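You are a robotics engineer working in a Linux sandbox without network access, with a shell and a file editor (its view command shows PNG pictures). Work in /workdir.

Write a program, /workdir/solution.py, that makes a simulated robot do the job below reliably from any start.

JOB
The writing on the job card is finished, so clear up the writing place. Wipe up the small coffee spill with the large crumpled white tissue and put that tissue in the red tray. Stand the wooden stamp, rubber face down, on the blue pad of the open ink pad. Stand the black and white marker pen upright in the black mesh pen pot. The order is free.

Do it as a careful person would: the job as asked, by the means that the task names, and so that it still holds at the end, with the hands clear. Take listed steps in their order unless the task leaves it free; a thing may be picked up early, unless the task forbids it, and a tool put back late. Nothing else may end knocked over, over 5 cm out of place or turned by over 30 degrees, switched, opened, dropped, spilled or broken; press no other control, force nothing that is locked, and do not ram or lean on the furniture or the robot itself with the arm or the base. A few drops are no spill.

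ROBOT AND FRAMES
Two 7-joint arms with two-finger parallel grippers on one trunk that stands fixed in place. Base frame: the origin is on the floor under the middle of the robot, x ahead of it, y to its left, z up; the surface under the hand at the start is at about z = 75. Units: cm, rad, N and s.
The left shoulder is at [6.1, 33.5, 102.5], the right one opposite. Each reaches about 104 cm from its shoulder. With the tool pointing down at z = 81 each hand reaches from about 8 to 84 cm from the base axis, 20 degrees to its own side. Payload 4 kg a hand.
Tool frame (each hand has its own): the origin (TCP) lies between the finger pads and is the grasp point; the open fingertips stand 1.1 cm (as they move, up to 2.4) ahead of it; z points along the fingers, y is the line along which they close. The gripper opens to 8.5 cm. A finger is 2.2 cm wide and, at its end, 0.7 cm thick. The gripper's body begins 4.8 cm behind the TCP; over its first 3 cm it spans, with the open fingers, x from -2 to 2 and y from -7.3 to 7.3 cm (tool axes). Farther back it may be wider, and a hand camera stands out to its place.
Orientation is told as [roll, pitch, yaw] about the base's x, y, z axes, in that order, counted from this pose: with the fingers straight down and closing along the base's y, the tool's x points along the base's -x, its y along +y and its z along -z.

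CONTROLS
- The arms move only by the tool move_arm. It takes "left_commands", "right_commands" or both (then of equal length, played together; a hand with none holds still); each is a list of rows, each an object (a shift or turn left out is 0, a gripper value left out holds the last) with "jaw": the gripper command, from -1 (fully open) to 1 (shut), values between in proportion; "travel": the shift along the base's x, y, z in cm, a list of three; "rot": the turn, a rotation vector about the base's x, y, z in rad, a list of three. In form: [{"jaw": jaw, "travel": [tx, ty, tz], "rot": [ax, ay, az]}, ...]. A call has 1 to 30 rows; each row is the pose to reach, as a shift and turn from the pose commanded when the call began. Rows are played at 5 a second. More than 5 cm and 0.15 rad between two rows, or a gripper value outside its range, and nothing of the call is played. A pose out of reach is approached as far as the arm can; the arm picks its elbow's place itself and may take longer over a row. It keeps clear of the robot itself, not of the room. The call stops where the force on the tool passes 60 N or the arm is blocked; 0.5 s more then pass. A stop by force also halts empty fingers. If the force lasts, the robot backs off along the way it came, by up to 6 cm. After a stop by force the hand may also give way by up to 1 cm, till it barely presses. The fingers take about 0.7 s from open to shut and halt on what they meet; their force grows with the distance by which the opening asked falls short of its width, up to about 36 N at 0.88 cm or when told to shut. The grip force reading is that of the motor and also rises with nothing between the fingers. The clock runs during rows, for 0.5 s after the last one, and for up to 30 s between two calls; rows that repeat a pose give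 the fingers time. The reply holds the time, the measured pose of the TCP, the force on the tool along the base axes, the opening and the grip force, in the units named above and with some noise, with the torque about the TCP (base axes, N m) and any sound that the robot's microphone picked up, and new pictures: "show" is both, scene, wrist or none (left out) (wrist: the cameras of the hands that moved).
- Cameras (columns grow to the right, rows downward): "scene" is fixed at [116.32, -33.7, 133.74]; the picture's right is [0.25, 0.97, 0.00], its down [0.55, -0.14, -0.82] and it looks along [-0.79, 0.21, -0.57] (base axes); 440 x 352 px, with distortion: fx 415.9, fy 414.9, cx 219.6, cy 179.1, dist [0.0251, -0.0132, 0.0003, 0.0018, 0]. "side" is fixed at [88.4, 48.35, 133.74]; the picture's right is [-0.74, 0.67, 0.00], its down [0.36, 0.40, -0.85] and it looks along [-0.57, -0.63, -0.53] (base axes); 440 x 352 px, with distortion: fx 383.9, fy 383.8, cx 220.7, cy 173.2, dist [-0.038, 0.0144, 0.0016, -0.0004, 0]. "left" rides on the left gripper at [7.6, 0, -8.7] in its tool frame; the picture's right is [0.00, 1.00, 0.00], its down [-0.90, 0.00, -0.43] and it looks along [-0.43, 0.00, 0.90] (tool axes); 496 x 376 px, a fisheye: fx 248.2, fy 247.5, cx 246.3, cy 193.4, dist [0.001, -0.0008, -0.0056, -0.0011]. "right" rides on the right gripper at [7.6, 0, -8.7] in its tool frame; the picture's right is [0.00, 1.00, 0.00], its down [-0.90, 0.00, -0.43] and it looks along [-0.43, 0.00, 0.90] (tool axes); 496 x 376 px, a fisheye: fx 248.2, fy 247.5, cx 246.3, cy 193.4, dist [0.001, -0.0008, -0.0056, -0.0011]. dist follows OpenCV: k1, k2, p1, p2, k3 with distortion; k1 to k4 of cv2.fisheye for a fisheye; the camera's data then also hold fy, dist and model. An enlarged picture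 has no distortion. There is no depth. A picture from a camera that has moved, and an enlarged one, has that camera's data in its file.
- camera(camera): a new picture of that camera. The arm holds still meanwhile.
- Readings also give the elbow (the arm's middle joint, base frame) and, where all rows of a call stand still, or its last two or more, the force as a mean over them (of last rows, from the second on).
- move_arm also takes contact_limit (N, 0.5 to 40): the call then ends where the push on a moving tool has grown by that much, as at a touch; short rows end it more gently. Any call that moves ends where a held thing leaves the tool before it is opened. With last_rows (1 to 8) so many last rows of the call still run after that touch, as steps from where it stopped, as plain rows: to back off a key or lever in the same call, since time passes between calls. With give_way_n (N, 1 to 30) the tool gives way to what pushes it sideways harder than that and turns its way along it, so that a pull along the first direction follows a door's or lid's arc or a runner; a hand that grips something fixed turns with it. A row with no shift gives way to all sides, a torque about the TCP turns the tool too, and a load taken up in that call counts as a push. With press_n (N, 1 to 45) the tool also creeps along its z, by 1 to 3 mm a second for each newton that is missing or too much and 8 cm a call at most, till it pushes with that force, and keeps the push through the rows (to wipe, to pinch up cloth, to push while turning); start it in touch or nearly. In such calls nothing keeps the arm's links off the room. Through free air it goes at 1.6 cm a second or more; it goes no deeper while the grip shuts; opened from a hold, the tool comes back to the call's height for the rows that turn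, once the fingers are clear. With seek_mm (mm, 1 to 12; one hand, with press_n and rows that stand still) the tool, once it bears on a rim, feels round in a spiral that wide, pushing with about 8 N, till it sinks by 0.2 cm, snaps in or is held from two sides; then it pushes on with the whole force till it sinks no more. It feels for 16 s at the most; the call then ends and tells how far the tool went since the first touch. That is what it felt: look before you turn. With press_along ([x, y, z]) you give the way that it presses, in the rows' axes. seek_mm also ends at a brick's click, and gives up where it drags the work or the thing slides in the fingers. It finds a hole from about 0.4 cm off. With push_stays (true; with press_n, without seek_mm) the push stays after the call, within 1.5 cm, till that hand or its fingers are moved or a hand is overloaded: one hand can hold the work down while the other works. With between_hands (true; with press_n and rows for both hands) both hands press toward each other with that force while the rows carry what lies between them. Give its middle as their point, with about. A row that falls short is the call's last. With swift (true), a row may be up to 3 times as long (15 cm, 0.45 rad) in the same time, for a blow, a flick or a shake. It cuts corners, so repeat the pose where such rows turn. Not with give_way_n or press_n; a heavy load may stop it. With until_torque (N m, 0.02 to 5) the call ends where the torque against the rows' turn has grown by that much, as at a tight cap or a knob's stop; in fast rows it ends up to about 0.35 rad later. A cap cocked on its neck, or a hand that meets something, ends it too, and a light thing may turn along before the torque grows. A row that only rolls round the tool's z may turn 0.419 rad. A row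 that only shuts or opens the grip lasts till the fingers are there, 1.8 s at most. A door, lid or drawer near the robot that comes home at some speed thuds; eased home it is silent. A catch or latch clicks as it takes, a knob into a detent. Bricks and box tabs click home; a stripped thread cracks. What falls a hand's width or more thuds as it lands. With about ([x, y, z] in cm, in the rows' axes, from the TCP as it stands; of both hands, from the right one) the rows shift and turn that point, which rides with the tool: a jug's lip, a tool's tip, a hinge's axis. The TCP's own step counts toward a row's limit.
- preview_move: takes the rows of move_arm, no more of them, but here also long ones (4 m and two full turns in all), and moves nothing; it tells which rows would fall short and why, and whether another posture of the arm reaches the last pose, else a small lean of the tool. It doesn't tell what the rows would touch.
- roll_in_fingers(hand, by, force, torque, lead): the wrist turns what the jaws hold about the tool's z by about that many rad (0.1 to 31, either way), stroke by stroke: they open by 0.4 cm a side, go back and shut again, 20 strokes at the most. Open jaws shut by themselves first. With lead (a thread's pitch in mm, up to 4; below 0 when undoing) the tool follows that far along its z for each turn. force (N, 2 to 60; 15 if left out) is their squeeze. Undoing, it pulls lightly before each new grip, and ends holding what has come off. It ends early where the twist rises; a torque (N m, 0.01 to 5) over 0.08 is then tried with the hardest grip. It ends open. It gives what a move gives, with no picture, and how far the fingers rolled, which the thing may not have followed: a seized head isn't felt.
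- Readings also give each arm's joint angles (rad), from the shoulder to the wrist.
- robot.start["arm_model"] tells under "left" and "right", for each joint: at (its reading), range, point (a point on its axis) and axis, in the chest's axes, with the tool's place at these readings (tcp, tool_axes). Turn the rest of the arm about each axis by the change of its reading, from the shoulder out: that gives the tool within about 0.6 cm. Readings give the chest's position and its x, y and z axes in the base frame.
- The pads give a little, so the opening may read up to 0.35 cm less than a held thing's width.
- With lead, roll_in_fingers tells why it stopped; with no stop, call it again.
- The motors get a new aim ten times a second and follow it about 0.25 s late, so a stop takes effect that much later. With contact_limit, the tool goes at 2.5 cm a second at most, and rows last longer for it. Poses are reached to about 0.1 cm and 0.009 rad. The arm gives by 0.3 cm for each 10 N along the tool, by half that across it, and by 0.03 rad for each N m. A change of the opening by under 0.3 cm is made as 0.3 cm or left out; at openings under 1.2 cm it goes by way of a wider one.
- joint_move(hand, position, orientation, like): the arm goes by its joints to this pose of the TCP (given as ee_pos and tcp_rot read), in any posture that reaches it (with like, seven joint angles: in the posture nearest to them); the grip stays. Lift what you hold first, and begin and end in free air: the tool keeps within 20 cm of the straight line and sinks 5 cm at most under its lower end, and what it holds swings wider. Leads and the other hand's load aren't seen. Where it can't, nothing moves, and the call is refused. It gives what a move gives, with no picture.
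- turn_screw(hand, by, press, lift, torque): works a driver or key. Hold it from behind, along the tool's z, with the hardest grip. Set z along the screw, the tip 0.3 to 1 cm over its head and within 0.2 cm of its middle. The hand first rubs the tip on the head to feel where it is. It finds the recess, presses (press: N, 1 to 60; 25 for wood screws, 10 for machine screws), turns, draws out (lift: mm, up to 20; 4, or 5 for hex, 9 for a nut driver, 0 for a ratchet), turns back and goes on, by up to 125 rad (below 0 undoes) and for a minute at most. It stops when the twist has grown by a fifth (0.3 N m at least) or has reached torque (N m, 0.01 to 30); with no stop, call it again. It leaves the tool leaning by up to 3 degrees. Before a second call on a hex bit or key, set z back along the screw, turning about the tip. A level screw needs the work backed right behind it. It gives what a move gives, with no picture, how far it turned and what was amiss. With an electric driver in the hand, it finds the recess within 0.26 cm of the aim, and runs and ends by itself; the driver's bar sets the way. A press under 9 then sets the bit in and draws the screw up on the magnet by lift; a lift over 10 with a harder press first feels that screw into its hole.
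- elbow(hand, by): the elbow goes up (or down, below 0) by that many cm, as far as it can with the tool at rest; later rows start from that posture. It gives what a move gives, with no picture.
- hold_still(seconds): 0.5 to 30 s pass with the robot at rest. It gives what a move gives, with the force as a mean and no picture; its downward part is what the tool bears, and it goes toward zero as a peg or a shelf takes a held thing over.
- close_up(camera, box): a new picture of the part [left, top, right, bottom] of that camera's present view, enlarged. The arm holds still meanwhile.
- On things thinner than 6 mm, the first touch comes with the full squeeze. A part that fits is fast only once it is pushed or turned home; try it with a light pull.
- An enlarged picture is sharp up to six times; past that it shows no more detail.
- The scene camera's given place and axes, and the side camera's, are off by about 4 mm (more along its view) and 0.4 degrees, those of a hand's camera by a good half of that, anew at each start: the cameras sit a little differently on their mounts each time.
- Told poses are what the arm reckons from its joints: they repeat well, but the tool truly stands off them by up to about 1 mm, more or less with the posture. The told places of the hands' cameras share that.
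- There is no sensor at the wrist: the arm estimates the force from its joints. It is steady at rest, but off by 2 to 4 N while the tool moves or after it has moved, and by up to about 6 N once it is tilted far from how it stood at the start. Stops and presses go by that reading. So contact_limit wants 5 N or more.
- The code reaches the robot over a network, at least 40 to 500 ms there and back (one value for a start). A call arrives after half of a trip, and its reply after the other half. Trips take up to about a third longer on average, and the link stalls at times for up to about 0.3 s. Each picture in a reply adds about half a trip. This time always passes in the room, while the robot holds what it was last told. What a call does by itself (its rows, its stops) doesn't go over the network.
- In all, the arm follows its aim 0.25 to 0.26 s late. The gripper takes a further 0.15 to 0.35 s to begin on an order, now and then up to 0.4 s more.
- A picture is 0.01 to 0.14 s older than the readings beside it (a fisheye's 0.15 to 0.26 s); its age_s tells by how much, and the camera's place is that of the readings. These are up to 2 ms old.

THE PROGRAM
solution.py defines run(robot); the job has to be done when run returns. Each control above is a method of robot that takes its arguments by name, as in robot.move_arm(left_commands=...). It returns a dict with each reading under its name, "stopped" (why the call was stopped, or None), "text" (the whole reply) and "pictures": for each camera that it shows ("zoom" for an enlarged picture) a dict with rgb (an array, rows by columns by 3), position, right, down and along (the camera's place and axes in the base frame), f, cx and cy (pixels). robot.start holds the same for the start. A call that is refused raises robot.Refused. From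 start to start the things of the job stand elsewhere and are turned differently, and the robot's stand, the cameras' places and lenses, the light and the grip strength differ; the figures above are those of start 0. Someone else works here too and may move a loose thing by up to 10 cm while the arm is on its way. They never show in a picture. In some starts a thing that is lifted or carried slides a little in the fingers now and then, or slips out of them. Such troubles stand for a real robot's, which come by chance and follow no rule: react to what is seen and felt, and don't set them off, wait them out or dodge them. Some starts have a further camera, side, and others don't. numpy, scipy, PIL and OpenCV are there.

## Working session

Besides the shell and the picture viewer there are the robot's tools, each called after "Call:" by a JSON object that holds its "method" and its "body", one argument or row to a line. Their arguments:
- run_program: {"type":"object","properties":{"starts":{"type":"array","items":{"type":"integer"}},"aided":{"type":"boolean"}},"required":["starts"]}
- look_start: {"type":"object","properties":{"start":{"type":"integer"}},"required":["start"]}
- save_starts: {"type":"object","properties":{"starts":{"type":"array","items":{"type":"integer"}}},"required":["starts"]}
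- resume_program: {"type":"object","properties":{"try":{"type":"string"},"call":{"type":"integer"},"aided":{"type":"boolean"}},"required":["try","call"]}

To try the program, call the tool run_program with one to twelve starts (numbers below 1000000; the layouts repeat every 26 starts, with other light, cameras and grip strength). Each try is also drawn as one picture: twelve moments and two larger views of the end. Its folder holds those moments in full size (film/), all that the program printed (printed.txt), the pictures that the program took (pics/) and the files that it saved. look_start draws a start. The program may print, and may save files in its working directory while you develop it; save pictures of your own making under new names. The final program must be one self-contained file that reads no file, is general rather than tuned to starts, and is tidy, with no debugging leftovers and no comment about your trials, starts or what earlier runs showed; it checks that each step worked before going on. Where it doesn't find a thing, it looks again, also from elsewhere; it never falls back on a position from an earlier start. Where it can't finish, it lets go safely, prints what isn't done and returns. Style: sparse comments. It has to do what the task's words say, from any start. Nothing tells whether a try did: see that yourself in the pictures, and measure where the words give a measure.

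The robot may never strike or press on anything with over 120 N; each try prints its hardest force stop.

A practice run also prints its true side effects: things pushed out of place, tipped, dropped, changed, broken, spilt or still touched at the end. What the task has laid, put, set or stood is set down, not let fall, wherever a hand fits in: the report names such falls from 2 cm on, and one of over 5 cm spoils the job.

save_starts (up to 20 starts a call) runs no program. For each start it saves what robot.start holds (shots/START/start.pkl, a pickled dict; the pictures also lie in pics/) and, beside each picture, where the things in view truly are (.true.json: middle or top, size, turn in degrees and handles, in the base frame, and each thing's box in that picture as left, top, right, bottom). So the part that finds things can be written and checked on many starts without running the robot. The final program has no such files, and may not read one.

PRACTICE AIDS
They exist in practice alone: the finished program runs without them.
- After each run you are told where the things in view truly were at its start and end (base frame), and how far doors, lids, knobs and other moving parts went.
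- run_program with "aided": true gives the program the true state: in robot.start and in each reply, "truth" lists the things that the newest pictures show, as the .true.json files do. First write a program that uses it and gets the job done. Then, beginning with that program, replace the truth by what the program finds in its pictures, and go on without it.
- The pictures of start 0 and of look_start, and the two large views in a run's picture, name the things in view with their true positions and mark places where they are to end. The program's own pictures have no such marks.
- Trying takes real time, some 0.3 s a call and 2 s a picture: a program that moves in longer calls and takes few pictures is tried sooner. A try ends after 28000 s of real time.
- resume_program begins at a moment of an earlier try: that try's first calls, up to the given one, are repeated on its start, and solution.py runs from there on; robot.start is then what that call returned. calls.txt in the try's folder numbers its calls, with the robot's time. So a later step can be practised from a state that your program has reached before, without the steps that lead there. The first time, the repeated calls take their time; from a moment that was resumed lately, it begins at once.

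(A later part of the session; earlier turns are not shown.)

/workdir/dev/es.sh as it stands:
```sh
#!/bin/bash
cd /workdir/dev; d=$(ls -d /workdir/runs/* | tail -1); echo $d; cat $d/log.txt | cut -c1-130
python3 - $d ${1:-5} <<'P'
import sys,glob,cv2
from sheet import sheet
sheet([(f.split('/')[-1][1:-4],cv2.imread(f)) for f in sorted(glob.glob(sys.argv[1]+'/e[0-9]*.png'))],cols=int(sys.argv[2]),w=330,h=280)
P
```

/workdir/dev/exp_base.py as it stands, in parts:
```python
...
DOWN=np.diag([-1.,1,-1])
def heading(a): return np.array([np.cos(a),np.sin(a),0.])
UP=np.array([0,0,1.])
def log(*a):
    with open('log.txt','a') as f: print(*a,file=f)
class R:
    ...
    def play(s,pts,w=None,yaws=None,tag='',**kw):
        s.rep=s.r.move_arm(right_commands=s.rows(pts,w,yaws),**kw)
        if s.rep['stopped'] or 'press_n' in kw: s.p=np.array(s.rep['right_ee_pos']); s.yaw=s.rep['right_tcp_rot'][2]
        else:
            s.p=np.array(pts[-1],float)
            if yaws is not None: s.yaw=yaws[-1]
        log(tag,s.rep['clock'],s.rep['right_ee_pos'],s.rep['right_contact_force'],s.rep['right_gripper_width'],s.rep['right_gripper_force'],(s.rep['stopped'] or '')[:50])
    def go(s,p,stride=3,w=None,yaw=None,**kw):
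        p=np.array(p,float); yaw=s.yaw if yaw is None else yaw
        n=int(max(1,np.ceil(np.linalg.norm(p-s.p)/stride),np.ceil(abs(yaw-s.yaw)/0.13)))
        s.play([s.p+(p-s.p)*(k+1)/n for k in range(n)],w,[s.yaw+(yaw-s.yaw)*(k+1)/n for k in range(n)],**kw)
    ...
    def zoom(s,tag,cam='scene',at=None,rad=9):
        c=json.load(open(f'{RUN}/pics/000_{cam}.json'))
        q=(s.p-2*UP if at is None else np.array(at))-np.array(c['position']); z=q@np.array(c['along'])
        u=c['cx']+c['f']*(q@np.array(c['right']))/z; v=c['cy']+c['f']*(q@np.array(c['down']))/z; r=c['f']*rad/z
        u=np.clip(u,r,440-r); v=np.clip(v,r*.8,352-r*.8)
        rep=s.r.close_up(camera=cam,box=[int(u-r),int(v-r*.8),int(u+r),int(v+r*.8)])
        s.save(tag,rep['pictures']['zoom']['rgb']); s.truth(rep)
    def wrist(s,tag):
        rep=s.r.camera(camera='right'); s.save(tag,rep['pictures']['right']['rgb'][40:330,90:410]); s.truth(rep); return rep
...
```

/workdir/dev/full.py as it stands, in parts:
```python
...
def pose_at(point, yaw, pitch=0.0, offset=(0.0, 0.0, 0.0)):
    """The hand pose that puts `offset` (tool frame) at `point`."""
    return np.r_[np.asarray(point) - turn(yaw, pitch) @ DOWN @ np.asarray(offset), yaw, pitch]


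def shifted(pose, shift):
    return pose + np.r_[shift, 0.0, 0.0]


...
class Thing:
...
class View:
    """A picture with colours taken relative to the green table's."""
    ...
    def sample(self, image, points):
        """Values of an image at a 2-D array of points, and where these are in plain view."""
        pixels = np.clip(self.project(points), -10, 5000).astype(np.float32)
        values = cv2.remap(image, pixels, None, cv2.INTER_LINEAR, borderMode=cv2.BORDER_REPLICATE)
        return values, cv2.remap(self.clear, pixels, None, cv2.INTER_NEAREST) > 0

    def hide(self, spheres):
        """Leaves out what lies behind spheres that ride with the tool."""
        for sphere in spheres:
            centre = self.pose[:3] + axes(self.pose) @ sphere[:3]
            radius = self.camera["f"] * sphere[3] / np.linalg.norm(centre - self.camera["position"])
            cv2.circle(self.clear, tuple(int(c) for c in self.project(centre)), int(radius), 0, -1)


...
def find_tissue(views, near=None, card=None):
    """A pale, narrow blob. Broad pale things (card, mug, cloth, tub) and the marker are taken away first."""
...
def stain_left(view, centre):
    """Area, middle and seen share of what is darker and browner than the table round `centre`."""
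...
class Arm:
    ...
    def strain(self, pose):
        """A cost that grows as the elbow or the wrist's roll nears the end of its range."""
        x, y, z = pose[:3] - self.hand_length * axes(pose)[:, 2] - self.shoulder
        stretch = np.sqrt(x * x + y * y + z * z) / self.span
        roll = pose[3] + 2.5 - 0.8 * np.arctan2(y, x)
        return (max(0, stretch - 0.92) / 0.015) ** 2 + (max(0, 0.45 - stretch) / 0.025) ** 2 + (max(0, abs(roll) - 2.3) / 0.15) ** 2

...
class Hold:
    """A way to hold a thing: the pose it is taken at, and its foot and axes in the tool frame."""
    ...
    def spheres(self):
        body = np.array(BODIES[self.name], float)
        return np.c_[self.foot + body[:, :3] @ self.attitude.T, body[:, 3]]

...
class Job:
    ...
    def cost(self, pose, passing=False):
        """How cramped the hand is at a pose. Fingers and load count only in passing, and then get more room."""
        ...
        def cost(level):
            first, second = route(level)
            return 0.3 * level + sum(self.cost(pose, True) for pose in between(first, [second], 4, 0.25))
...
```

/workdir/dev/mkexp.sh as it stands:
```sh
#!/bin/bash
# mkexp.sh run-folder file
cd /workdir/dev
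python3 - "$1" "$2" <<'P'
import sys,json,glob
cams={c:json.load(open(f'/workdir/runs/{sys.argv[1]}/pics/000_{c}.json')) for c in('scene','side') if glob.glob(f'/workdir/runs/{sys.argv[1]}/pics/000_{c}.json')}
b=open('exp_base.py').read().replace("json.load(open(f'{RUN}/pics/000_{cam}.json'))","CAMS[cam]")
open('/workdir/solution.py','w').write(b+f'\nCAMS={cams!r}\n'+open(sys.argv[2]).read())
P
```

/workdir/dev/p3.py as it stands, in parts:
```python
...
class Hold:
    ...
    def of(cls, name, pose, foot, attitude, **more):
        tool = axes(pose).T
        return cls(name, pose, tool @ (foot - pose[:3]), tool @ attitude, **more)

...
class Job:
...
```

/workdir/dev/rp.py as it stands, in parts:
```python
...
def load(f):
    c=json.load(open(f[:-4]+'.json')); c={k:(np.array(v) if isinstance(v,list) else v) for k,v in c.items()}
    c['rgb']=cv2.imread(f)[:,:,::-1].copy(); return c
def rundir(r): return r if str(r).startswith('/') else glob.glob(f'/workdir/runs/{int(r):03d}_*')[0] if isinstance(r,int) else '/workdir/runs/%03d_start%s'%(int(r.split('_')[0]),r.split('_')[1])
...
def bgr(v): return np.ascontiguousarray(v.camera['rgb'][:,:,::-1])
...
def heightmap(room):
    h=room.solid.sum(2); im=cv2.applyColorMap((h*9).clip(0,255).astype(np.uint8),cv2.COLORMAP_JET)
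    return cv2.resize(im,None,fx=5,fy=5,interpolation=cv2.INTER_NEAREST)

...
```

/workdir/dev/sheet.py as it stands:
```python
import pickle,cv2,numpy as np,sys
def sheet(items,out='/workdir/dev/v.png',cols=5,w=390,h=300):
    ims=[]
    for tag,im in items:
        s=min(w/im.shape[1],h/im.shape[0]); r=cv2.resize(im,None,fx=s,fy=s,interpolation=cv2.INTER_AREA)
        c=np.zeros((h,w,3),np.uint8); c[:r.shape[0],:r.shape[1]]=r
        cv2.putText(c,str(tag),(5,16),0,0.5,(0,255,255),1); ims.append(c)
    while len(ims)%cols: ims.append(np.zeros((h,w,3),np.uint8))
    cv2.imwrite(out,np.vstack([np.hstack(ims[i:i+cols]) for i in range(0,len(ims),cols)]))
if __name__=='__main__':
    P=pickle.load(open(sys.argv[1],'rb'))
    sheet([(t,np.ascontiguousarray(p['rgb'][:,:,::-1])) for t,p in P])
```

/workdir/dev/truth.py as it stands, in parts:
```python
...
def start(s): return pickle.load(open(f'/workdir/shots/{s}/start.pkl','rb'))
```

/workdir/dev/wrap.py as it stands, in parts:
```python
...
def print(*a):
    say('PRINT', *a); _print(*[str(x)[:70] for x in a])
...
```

View /workdir/dev/v.png

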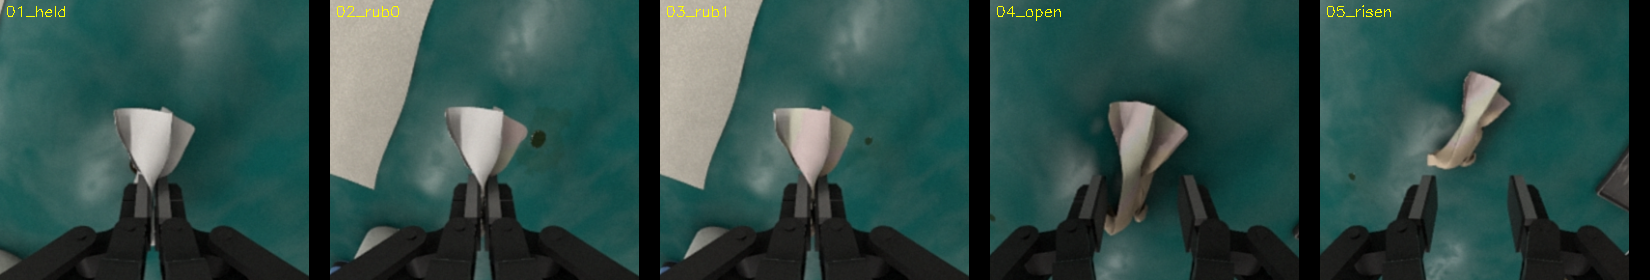

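```bash
cd /workdir/dev; tail -3 ../runs/016_start3/calls.txt; cat > e4.py <<'E'
def run(robot):
    a=R(robot)
    T=np.array([59.7,-41.5,0])
    a.go(T+[0,6,92],4,yaw=2.9,w=6)
    a.zoom('a','scene',rad=6.5); a.zoom('a','side',rad=8)
    a.go(T+[0,6,92],4,yaw=4.2)
    a.zoom('b','scene',rad=6.5); a.zoom('b','side',rad=8)
    a.go(T+[0,6,92],4,yaw=5.6)
    a.zoom('c','scene',rad=6.5); a.zoom('c','side',rad=8)
E
./mkexp.sh 014_start3 e4.py
```

```text
29 74.0 s move_arm
30 74.0 s close_up
31 74.1 s camera
```

Call:
{"method": "resume_program", "body": {
  "try": "016_start3",
  "call": 31,
  "aided": true
}}

```text
start 3: the program ran to its end; ended at 83 s after 9 calls; force stops 0; side effects: used tissue is still touched; picture: runs/018_start3/film.png
truly, at the start (base frame, cm): large crumpled tissue middle [60.1, 3.1, 76.3], its own corners [[65.7, 2.7, 77.1], [62.2, 1.9, 75.4], [55.2, 4.5, 75.0], [54.9, 4.5, 77.1]], 29% lying open; reject tray top [59.7, -41.5, 75.4], turned 77.0 degrees; rubber stamp middle [38.2, -8.0, 78.9], turned -43.0 degrees; ink pad top [36.2, -25.0, 76.4], turned -88.0 degrees; marker pen middle [50.0, 11.0, 75.9], turned 90.0 degrees; pen pot top [43.2, -44.5, 75.4], turned -154.0 degrees; job card middle [50.0, 11.0, 75.0], turned -94.0 degrees; pen pot middle [43.2, -44.5, 79.9], turned -154.0 degrees; packing carton right flap middle [67.3, -56.4, 86.3], turned to 5.0 degrees (shut -90.0, open 60.0); red reject tray middle [59.7, -41.5, 76.4], turned 77.0 degrees; packing carton back flap middle [57.5, -70.6, 86.8], turned to 4.0 degrees (shut -90.0, open 60.0); mug middle [74.0, 11.0, 79.7], turned -130.0 degrees; ink pad middle [39.8, -24.9, 75.8], turned -88.0 degrees; flask cup middle [79.0, 25.0, 98.2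], turned 90.0 degrees; vacuum flask middle [79.0, 25.0, 87.6], turned 90.0 degrees; white tub lid middle [80.0, -35.0, 82.9], turned 90.0 degrees
truly, at the end (base frame, cm): large crumpled tissue middle [61.4, -33.4, 88.3], its own corners [[58.2, -32.1, 84.8], [61.6, -34.1, 86.1], [62.4, -33.9, 89.1], [62.9, -35.0, 90.1]], 11% lying open; reject tray top [59.7, -41.5, 75.4], turned 77.0 degrees; rubber stamp middle [38.2, -8.0, 78.9], turned -43.0 degrees; ink pad top [36.2, -25.0, 76.4], turned -88.0 degrees; marker pen middle [50.0, 11.0, 75.9], turned 90.0 degrees; pen pot top [43.2, -44.5, 75.4], turned -154.0 degrees; red reject tray middle [59.7, -41.5, 76.4], turned 77.0 degrees; white tub lid middle [80.0, -35.0, 82.9], turned 90.0 degrees; pen pot middle [43.2, -44.5, 79.9], turned -154.0 degrees; packing carton right flap middle [67.3, -56.4, 86.3], turned to 5.0 degrees (shut -90.0, open 60.0); white parts tub middle [80.0, -35.0, 79.0], turned 90.0 degrees; ink pad middle [39.8, -24.9, 75.8], turned -88.0 degrees; packing carton back flap middle [57.5, -70.6, 86.8], turned to 4.0 degrees (shut -90.0, open 60.0); packing carton middle [68.0, -70.0, 78.1], turned 93.0 degrees; packing carton front flap middle [78.7, -69.4, 86.7], turned to 6.0 degrees (shut -90.0, open 60.0); clear clip base middle [64.0, 55.1, 75.6], turned 78.0 degrees
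truly, parts that move: packing carton right flap turns from -90 (shut) to 60 (open) degrees: 5 at the start, 5 to 5 on the way, 5 at the end; packing carton back flap turns from -90 (shut) to 60 (open) degrees: 4 at the start, 4 to 4 on the way, 4 at the end; packing carton front flap turns from -90 (shut) to 60 (open) degrees: 6 at the start, 6 to 6 on the way, 6 at the end
```

```bash
/workdir/dev/es.sh 3 | cut -c1-120; cd /workdir/dev; python3 - <<'E'
import glob,cv2
from sheet import sheet
d=sorted(glob.glob('/workdir/runs/*'))[-1]
sheet([(f.split('/')[-1][1:-4],(255*(cv2.imread(f)/255.)**0.7).astype('uint8')) for f in sorted(glob.glob(d+'/e[0-9]*.png'))],cols=3,w=440,h=352)
E
```

```text
/workdir/runs/018_start3
 77.1 [59.66, -35.49, 92.01] [-0.3, 0.4, -1.8] 6.01 0.1 
   T [58.6, -37.7, 88.2] tool (-0.5 2.4 3.8) own (1.3 -0.3 7.5) (-1.3 2.5 6.0) (-1.2 3.1 2.9) (-2.5 3.4 1.8) 0.1
   T [58.7, -37.7, 88.3] tool (-0.4 2.4 3.7) own (1.7 -0.1 7.4) (-1.1 2.2 5.9) (-1.1 3.1 2.9) (-2.5 3.4 1.8) 0.11
 80.0 [59.71, -35.53, 91.99] [-0.7, 1.8, -0.2] 6.01 0.0 
   T [61.8, -36.9, 88.2] tool (-0.2 2.5 3.8) own (2.5 0.6 7.4) (-1.0 2.4 6.0) (-1.1 3.1 3.0) (-2.4 2.9 1.9) 0.11
   T [61.9, -36.9, 88.3] tool (-0.1 2.6 3.7) own (2.6 0.6 7.3) (-0.9 2.5 6.0) (-1.1 3.1 3.0) (-2.4 2.9 1.9) 0.11
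 83.0 [59.68, -35.55, 92.03] [-0.2, 0.9, -1.2] 6.01 0.1 
   T [61.4, -33.4, 88.3] tool (0.0 2.7 3.7) own (3.3 1.8 7.2) (-0.6 2.3 5.9) (-1.1 2.9 2.9) (-2.2 2.4 1.9) 0.11
   T [61.4, -33.4, 88.3] tool (0.0 2.7 3.7) own (3.3 1.7 7.2) (-0.6 2.3 5.9) (-1.1 2.9 2.9) (-2.2 2.4 1.9) 0.11
```

View /workdir/dev/v.png

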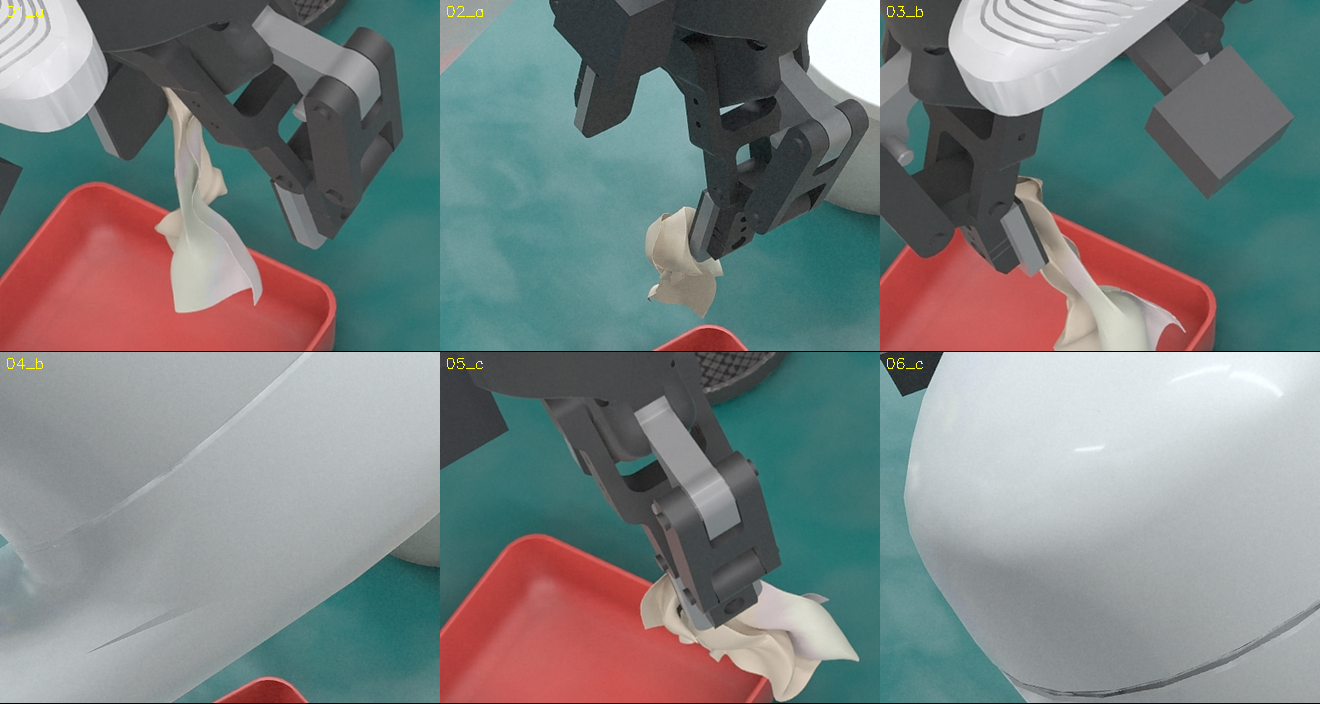

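```bash
cd /workdir/dev; cat >> exp_base.py <<'E'
def free(a,tag):
    rep=a.wrist(tag)
    return any('large' in t['name'] and t['centre'][2]<78 for t in rep['truth'])
E
cat > e5.py <<'E'
def run(robot):
    a=R(robot)
    T=np.array([59.7,-41.5,0]); fw=-heading(a.yaw); rt=heading(a.yaw+np.pi/2)
    def down(): a.go(T+78.2*UP,1.5)
    def up(): a.go([*a.p[:2],85],1.5)
    down(); a.go(a.p+3*fw,0.7); up()
    if free(a,'forward'): return
    a.go(T+81*UP,2)
    a.play([T+z*UP for z in (78.4,82,78.4,82,78.4,82,78.4,78.4)],swift=True); up()
    if free(a,'shake'): return
    down(); ph=np.linspace(0,4*np.pi,17)[1:]
    a.play([T+78.2*UP+2.5*np.sin(p)*fw+0.7*np.sin(2*p)*rt for p in ph],w=[2+1.5*np.cos(p) for p in ph]); up()
    if free(a,'stir'): return
E
./mkexp.sh 014_start3 e5.py
```

```text
(no output)
```

Call:
{"method": "resume_program", "body": {
  "try": "016_start3",
  "call": 31,
  "aided": true
}}

```text
start 3: the program ran to its end; ended at 91 s after 12 calls; force stops 0; side effects: none; picture: runs/019_start3/film.png
truly, at the start (base frame, cm): large crumpled tissue middle [60.1, 3.1, 76.3], its own corners [[65.7, 2.7, 77.1], [62.2, 1.9, 75.4], [55.2, 4.5, 75.0], [54.9, 4.5, 77.1]], 29% lying open; reject tray top [59.7, -41.5, 75.4], turned 77.0 degrees; rubber stamp middle [38.2, -8.0, 78.9], turned -43.0 degrees; ink pad top [36.2, -25.0, 76.4], turned -88.0 degrees; marker pen middle [50.0, 11.0, 75.9], turned 90.0 degrees; pen pot top [43.2, -44.5, 75.4], turned -154.0 degrees; job card middle [50.0, 11.0, 75.0], turned -94.0 degrees; pen pot middle [43.2, -44.5, 79.9], turned -154.0 degrees; packing carton right flap middle [67.3, -56.4, 86.3], turned to 5.0 degrees (shut -90.0, open 60.0); red reject tray middle [59.7,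 -41.5, 76.4], turned 77.0 degrees; packing carton back flap middle [57.5, -70.6, 86.8], turned to 4.0 degrees (shut -90.0, open 60.0); mug middle [74.0, 11.0, 79.7], turned -130.0 degrees; ink pad middle [39.8, -24.9, 75.8], turned -88.0 degrees; flask cup middle [79.0, 25.0, 98.2], turned 90.0 degrees; vacuum flask middle [79.0, 25.0, 87.6], turned 90.0 degrees; white tub lid middle [80.0, -35.0, 82.9], turned 90.0 degrees
truly, at the end (base frame, cm): large crumpled tissue middle [57.9, -40.6, 75.8], its own corners [[59.9, -37.9, 76.0], [57.9, -40.8, 75.5], [57.8, -41.2, 75.4], [56.0, -41.6, 75.4]], 11% lying open; reject tray top [59.6, -41.5, 75.4], turned 77.0 degrees; rubber stamp middle [38.2, -8.0, 78.9], turned -43.0 degrees; ink pad top [36.2, -25.0, 76.4], turned -88.0 degrees; marker pen middle [50.0, 11.0, 75.9], turned 90.0 degrees; pen pot top [43.2, -44.5, 75.4], turned -154.0 degrees; red reject tray middle [59.6, -41.5, 76.4], turned 77.0 degrees; packing carton right flap middle [67.3, -56.4, 86.3], turned to 5.0 degrees (shut -90.0, open 60.0); pen pot middle [43.2, -44.5, 79.9], turned -154.0 degrees; white tub lid middle [80.0, -35.0, 82.9], turned 90.0 degrees; white parts tub middle [80.0, -35.0, 79.0], turned 90.0 degrees; ink pad middle [39.8, -24.9, 75.8], turned -88.0 degrees; packing carton back flap middle [57.5, -70.6, 86.8], turned to 4.0 degrees (shut -90.0, open 60.0); packing carton middle [68.0, -70.0, 78.1], turned 93.0 degrees; clear clip base middle [64.0, 55.1, 75.6], turned 78.0 degrees; clear clip base middle [64.2, 45.9, 75.6], turned -3.0 degrees
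truly, parts that move: packing carton right flap turns from -90 (shut) to 60 (open) degrees: 5 at the start, 5 to 5 on the way, 5 at the end; packing carton back flap turns from -90 (shut) to 60 (open) degrees: 4 at the start, 4 to 4 on the way, 4 at the end
```

```bash
/workdir/dev/es.sh 5 | grep -v '^ [0-9]'
```

```text
/workdir/runs/019_start3
   T [58.2, -42.6, 80.9] tool (-1.6 1.2 4.1) own (-2.3 -2.1 7.9) (-1.4 1.9 5.8) (-1.1 2.2 3.2) (-1.7 4.1 2.8) 0.16
   T [58.5, -40.0, 80.6] tool (-1.2 1.5 4.4) own (-0.4 -1.8 7.3) (-0.8 2.3 5.4) (-0.9 2.2 3.1) (-1.7 4.0 4.2) 0.16
   T [57.9, -40.6, 75.8] tool (-0.5 2.0 9.2) own (-3.6 0.6 9.0) (-0.3 1.9 9.5) (0.1 1.9 9.6) (0.9 3.6 9.6) 0.11
```

```bash
cd /workdir/dev; python3 - <<'E'
from rp import *
items=[]
S=np.array([68.1,-9.9,75]); yaw=2.094
u,v=np.meshgrid(np.arange(-6,6,.04),np.arange(-6,6,.04),indexing='ij')
P=S+u[...,None]*heading(yaw)+v[...,None]*heading(yaw+np.pi/2)
def add(tag,f):
    V=View(load(f)); im,_=V.sample(V.camera['rgb'],P); im=np.ascontiguousarray(im[:,:,::-1]); im=cv2.convertScaleAbs(im,alpha=2.0)
    for k in range(-4,5,2): cv2.drawMarker(im,(150,150+k*25),(0,255,255),0,5)
    items.append((tag,im))
add('before','/workdir/runs/014_start3/pics/006_right.png')
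for r in ('016','017'):
    fs=sorted(glob.glob(f'/workdir/runs/{r}_start3/pics/*_right.png')); 
    for f in fs:
        p=np.array(json.load(open(f[:-4]+'.json'))['position'])
        if abs(p[2]-94.7)<0.3 and p[1]>-20: add(r+f[-14:-10],f)
sheet(items,cols=5,w=300,h=300)
import pickle
seen=set()
for s in range(40):
    for f in glob.glob(f'/workdir/shots/{s}/pics/*scene*.true.json'):
        T=json.load(open(f)); T=T if isinstance(T,list) else T.get('things',T.get('truth'))
        for t in T:
            if 'large' in t['name']: seen.add(str((np.array(t['own_corners'])-t['centre']).round(0).tolist()))
print(len(seen),list(seen)[:4])
E
```

```text
2 ['[[6.0, -0.0, 1.0], [2.0, -1.0, -1.0], [-5.0, 1.0, -1.0], [-5.0, 1.0, 1.0]]', '[[6.0, -0.0, 1.0], [2.0, -1.0, -1.0], [-5.0, 1.0, -1.0], [-5.0, 2.0, 1.0]]']
```

View /workdir/dev/v.png

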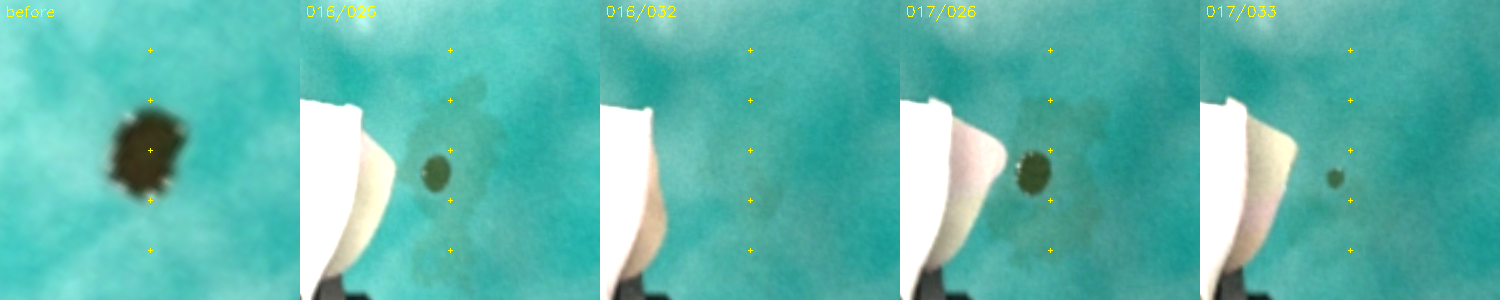

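```bash
cd /workdir/dev; cat >> rp.py <<'E'
def picview(f,width):
    c=load(f); R=np.array([c['right'],c['down'],c['along']]).T@np.linalg.inv(np.array([[0,1,0],[-.9,0,-.43],[-.43,0,.9]]).T)
    _,pitch,yaw=Rotation.from_matrix(R@DOWN).as_euler('xyz')
    return View(c,np.r_[c['position']-R@[7.58,0,-8.73],yaw,pitch],width)
class FakeRobot:
    def __init__(s,n): s.start=pickle.load(open(f'/workdir/shots/{n}/start.pkl','rb'))
def fakejob(r):
    d=rundir(r); j=Job(FakeRobot(int(d.split('start')[1]))); L=pickle.load(open(d+'/log.pkl','rb'))
    j.room.solid=np.unpackbits(L['solid'])[:np.prod(L['shape'])].reshape(L['shape']).astype(bool); return j
E
python3 - <<'E'
from rp import *
S=np.array([68.1,-9.9,75])
H=Hold.of("tissue", pose_at([0,0,78.1],0), np.array([0,0,75.]), np.eye(3))
for r,n in (('016','025'),('016','032'),('017','026'),('017','033')):
    v=picview(f'/workdir/runs/{r}_start3/pics/{n}_right.png',0.2); v.hide(H.spheres()); print(r,n,stain_left(v,S))
for r,near in (('017',[60,-18,76]),('019',[59.7,-41.5,76])):
    f=sorted(glob.glob(f'/workdir/runs/{r}_start3/pics/*_right.png'))[-1]; v=picview(f,4); print(r,find_tissue([v],np.array(near)))
j=fakejob('14_3'); j.things['pot']=Thing(np.array([43.2,-44.5,75.4]))
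for yaw in (1.344-2*np.pi,1.344-np.pi,1.344):
    p=np.array([59.7,-41.5,78.6,yaw,0])
    print(round(yaw,2),'strain %.1f cost %.1f'%(j.arm.strain(p),j.cost(p)),[round(j.cost(shifted(p,b*heading(yaw)+h*UP)),1) for b,h in((7,7),(4,11),(2,11),(4,16))])
cv2.imwrite('v.png',heightmap(j.room))
E
```

```text
016 025 (12.770000000000003, array([67.94026023, -9.45558248, 75.        ]), 0.8674013508709563)
016 032 (0.4200000000000001, array([66.56608386, -8.33181038, 75.        ]), 0.8716672591539282)
017 026 (15.700000000000003, array([67.81651566, -8.90970354, 75.        ]), 0.8403839317454674)
017 033 (1.4600000000000002, array([67.91318564, -8.5175198 , 75.        ]), 0.865979381443299)
017 Thing(at=array([ 61.02515729, -19.0583692 ,  76.4       ]), yaw=1.6570746537577292, score=0.7817719787123488, size=(np.float64(7.639288852731623), np.float64(2.2828131171838466)), lying='')
019 None
-4.94 strain 0.0 cost 14.2 [0.7, 0.3, 0.1, 0.3]
-1.8 strain 0.0 cost 14.2 [2.4, 0.0, 0.0, 0.0]
1.34 strain 122.9 cost 137.1 [108.3, 114.4, 118.6, 114.4]
```

View /workdir/dev/v.png

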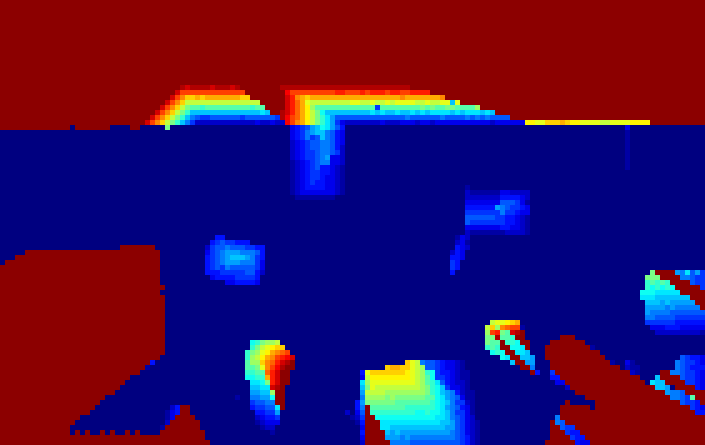

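```bash
cd /workdir/dev; python3 - <<'E'
from rp import *
items=[]
for r,k in (('019',-1),('019',-2),('017',-1),('014',-1),('016',-1)):
    f=sorted(glob.glob(f'/workdir/runs/{r}_start3/pics/*_right.png'))[k]; v=picview(f,4)
    R,G,B=v.rgb.transpose(2,0,1)
    items.append((r,bgr(v)[40:330,90:410]))
    m=(v.maps['table']<.3)&(v.maps['red']<.3)&(G>0.7)&(v.clear>0); m[:100]=0; m[:,:180]=0; m[:,330:]=0
    print(r,m.sum(),*[n+str(np.percentile(x[m],[10,50,90]).round(2)) for n,x in(('g',G),('r/g',R/G),('b/g',B/G))])
    m=v.maps['red']>.8
    if m.any(): print('  red',*[n+str(np.percentile(x[m],[2,50,98]).round(2)) for n,x in(('g',G),('r/g',R/G),('b/g',B/G))])
    items.append(('',(np.dstack([v.maps['pale'],v.maps['wood'],v.maps['red']])*255*(.5+.5*v.clear[...,None])).astype('uint8')[40:330,90:410]))
sheet(items[::2]+items[1::2],cols=5,w=320,h=290)
E
```

```text
019 1635 g[0.77 1.12 1.73] r/g[1.13 1.28 1.47] b/g[0.71 0.78 0.96]
  red g[0.23 0.63 0.83] r/g[1.88 2.49 4.65] b/g[0.83 0.95 0.98]
019 2622 g[0.77 1.2  1.65] r/g[1.12 1.23 1.36] b/g[0.7  0.78 0.95]
  red g[0.19 0.57 0.78] r/g[1.87 2.73 4.98] b/g[0.82 0.94 0.98]
017 3642 g[1.04 1.61 2.16] r/g[1.   1.08 1.12] b/g[0.85 0.9  0.98]
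  red g[0.3  0.41 0.73] r/g[1.85 3.37 4.53] b/g[0.85 0.91 0.95]
014 3519 g[0.92 1.23 1.7 ] r/g[0.99 1.15 1.19] b/g[0.89 0.91 0.99]
016 2419 g[0.77 1.07 1.52] r/g[1.01 1.1  1.31] b/g[0.83 0.87 0.97]
  red g[0.19 0.61 0.86] r/g[1.84 2.59 5.3 ] b/g[0.82 0.95 0.98]
```

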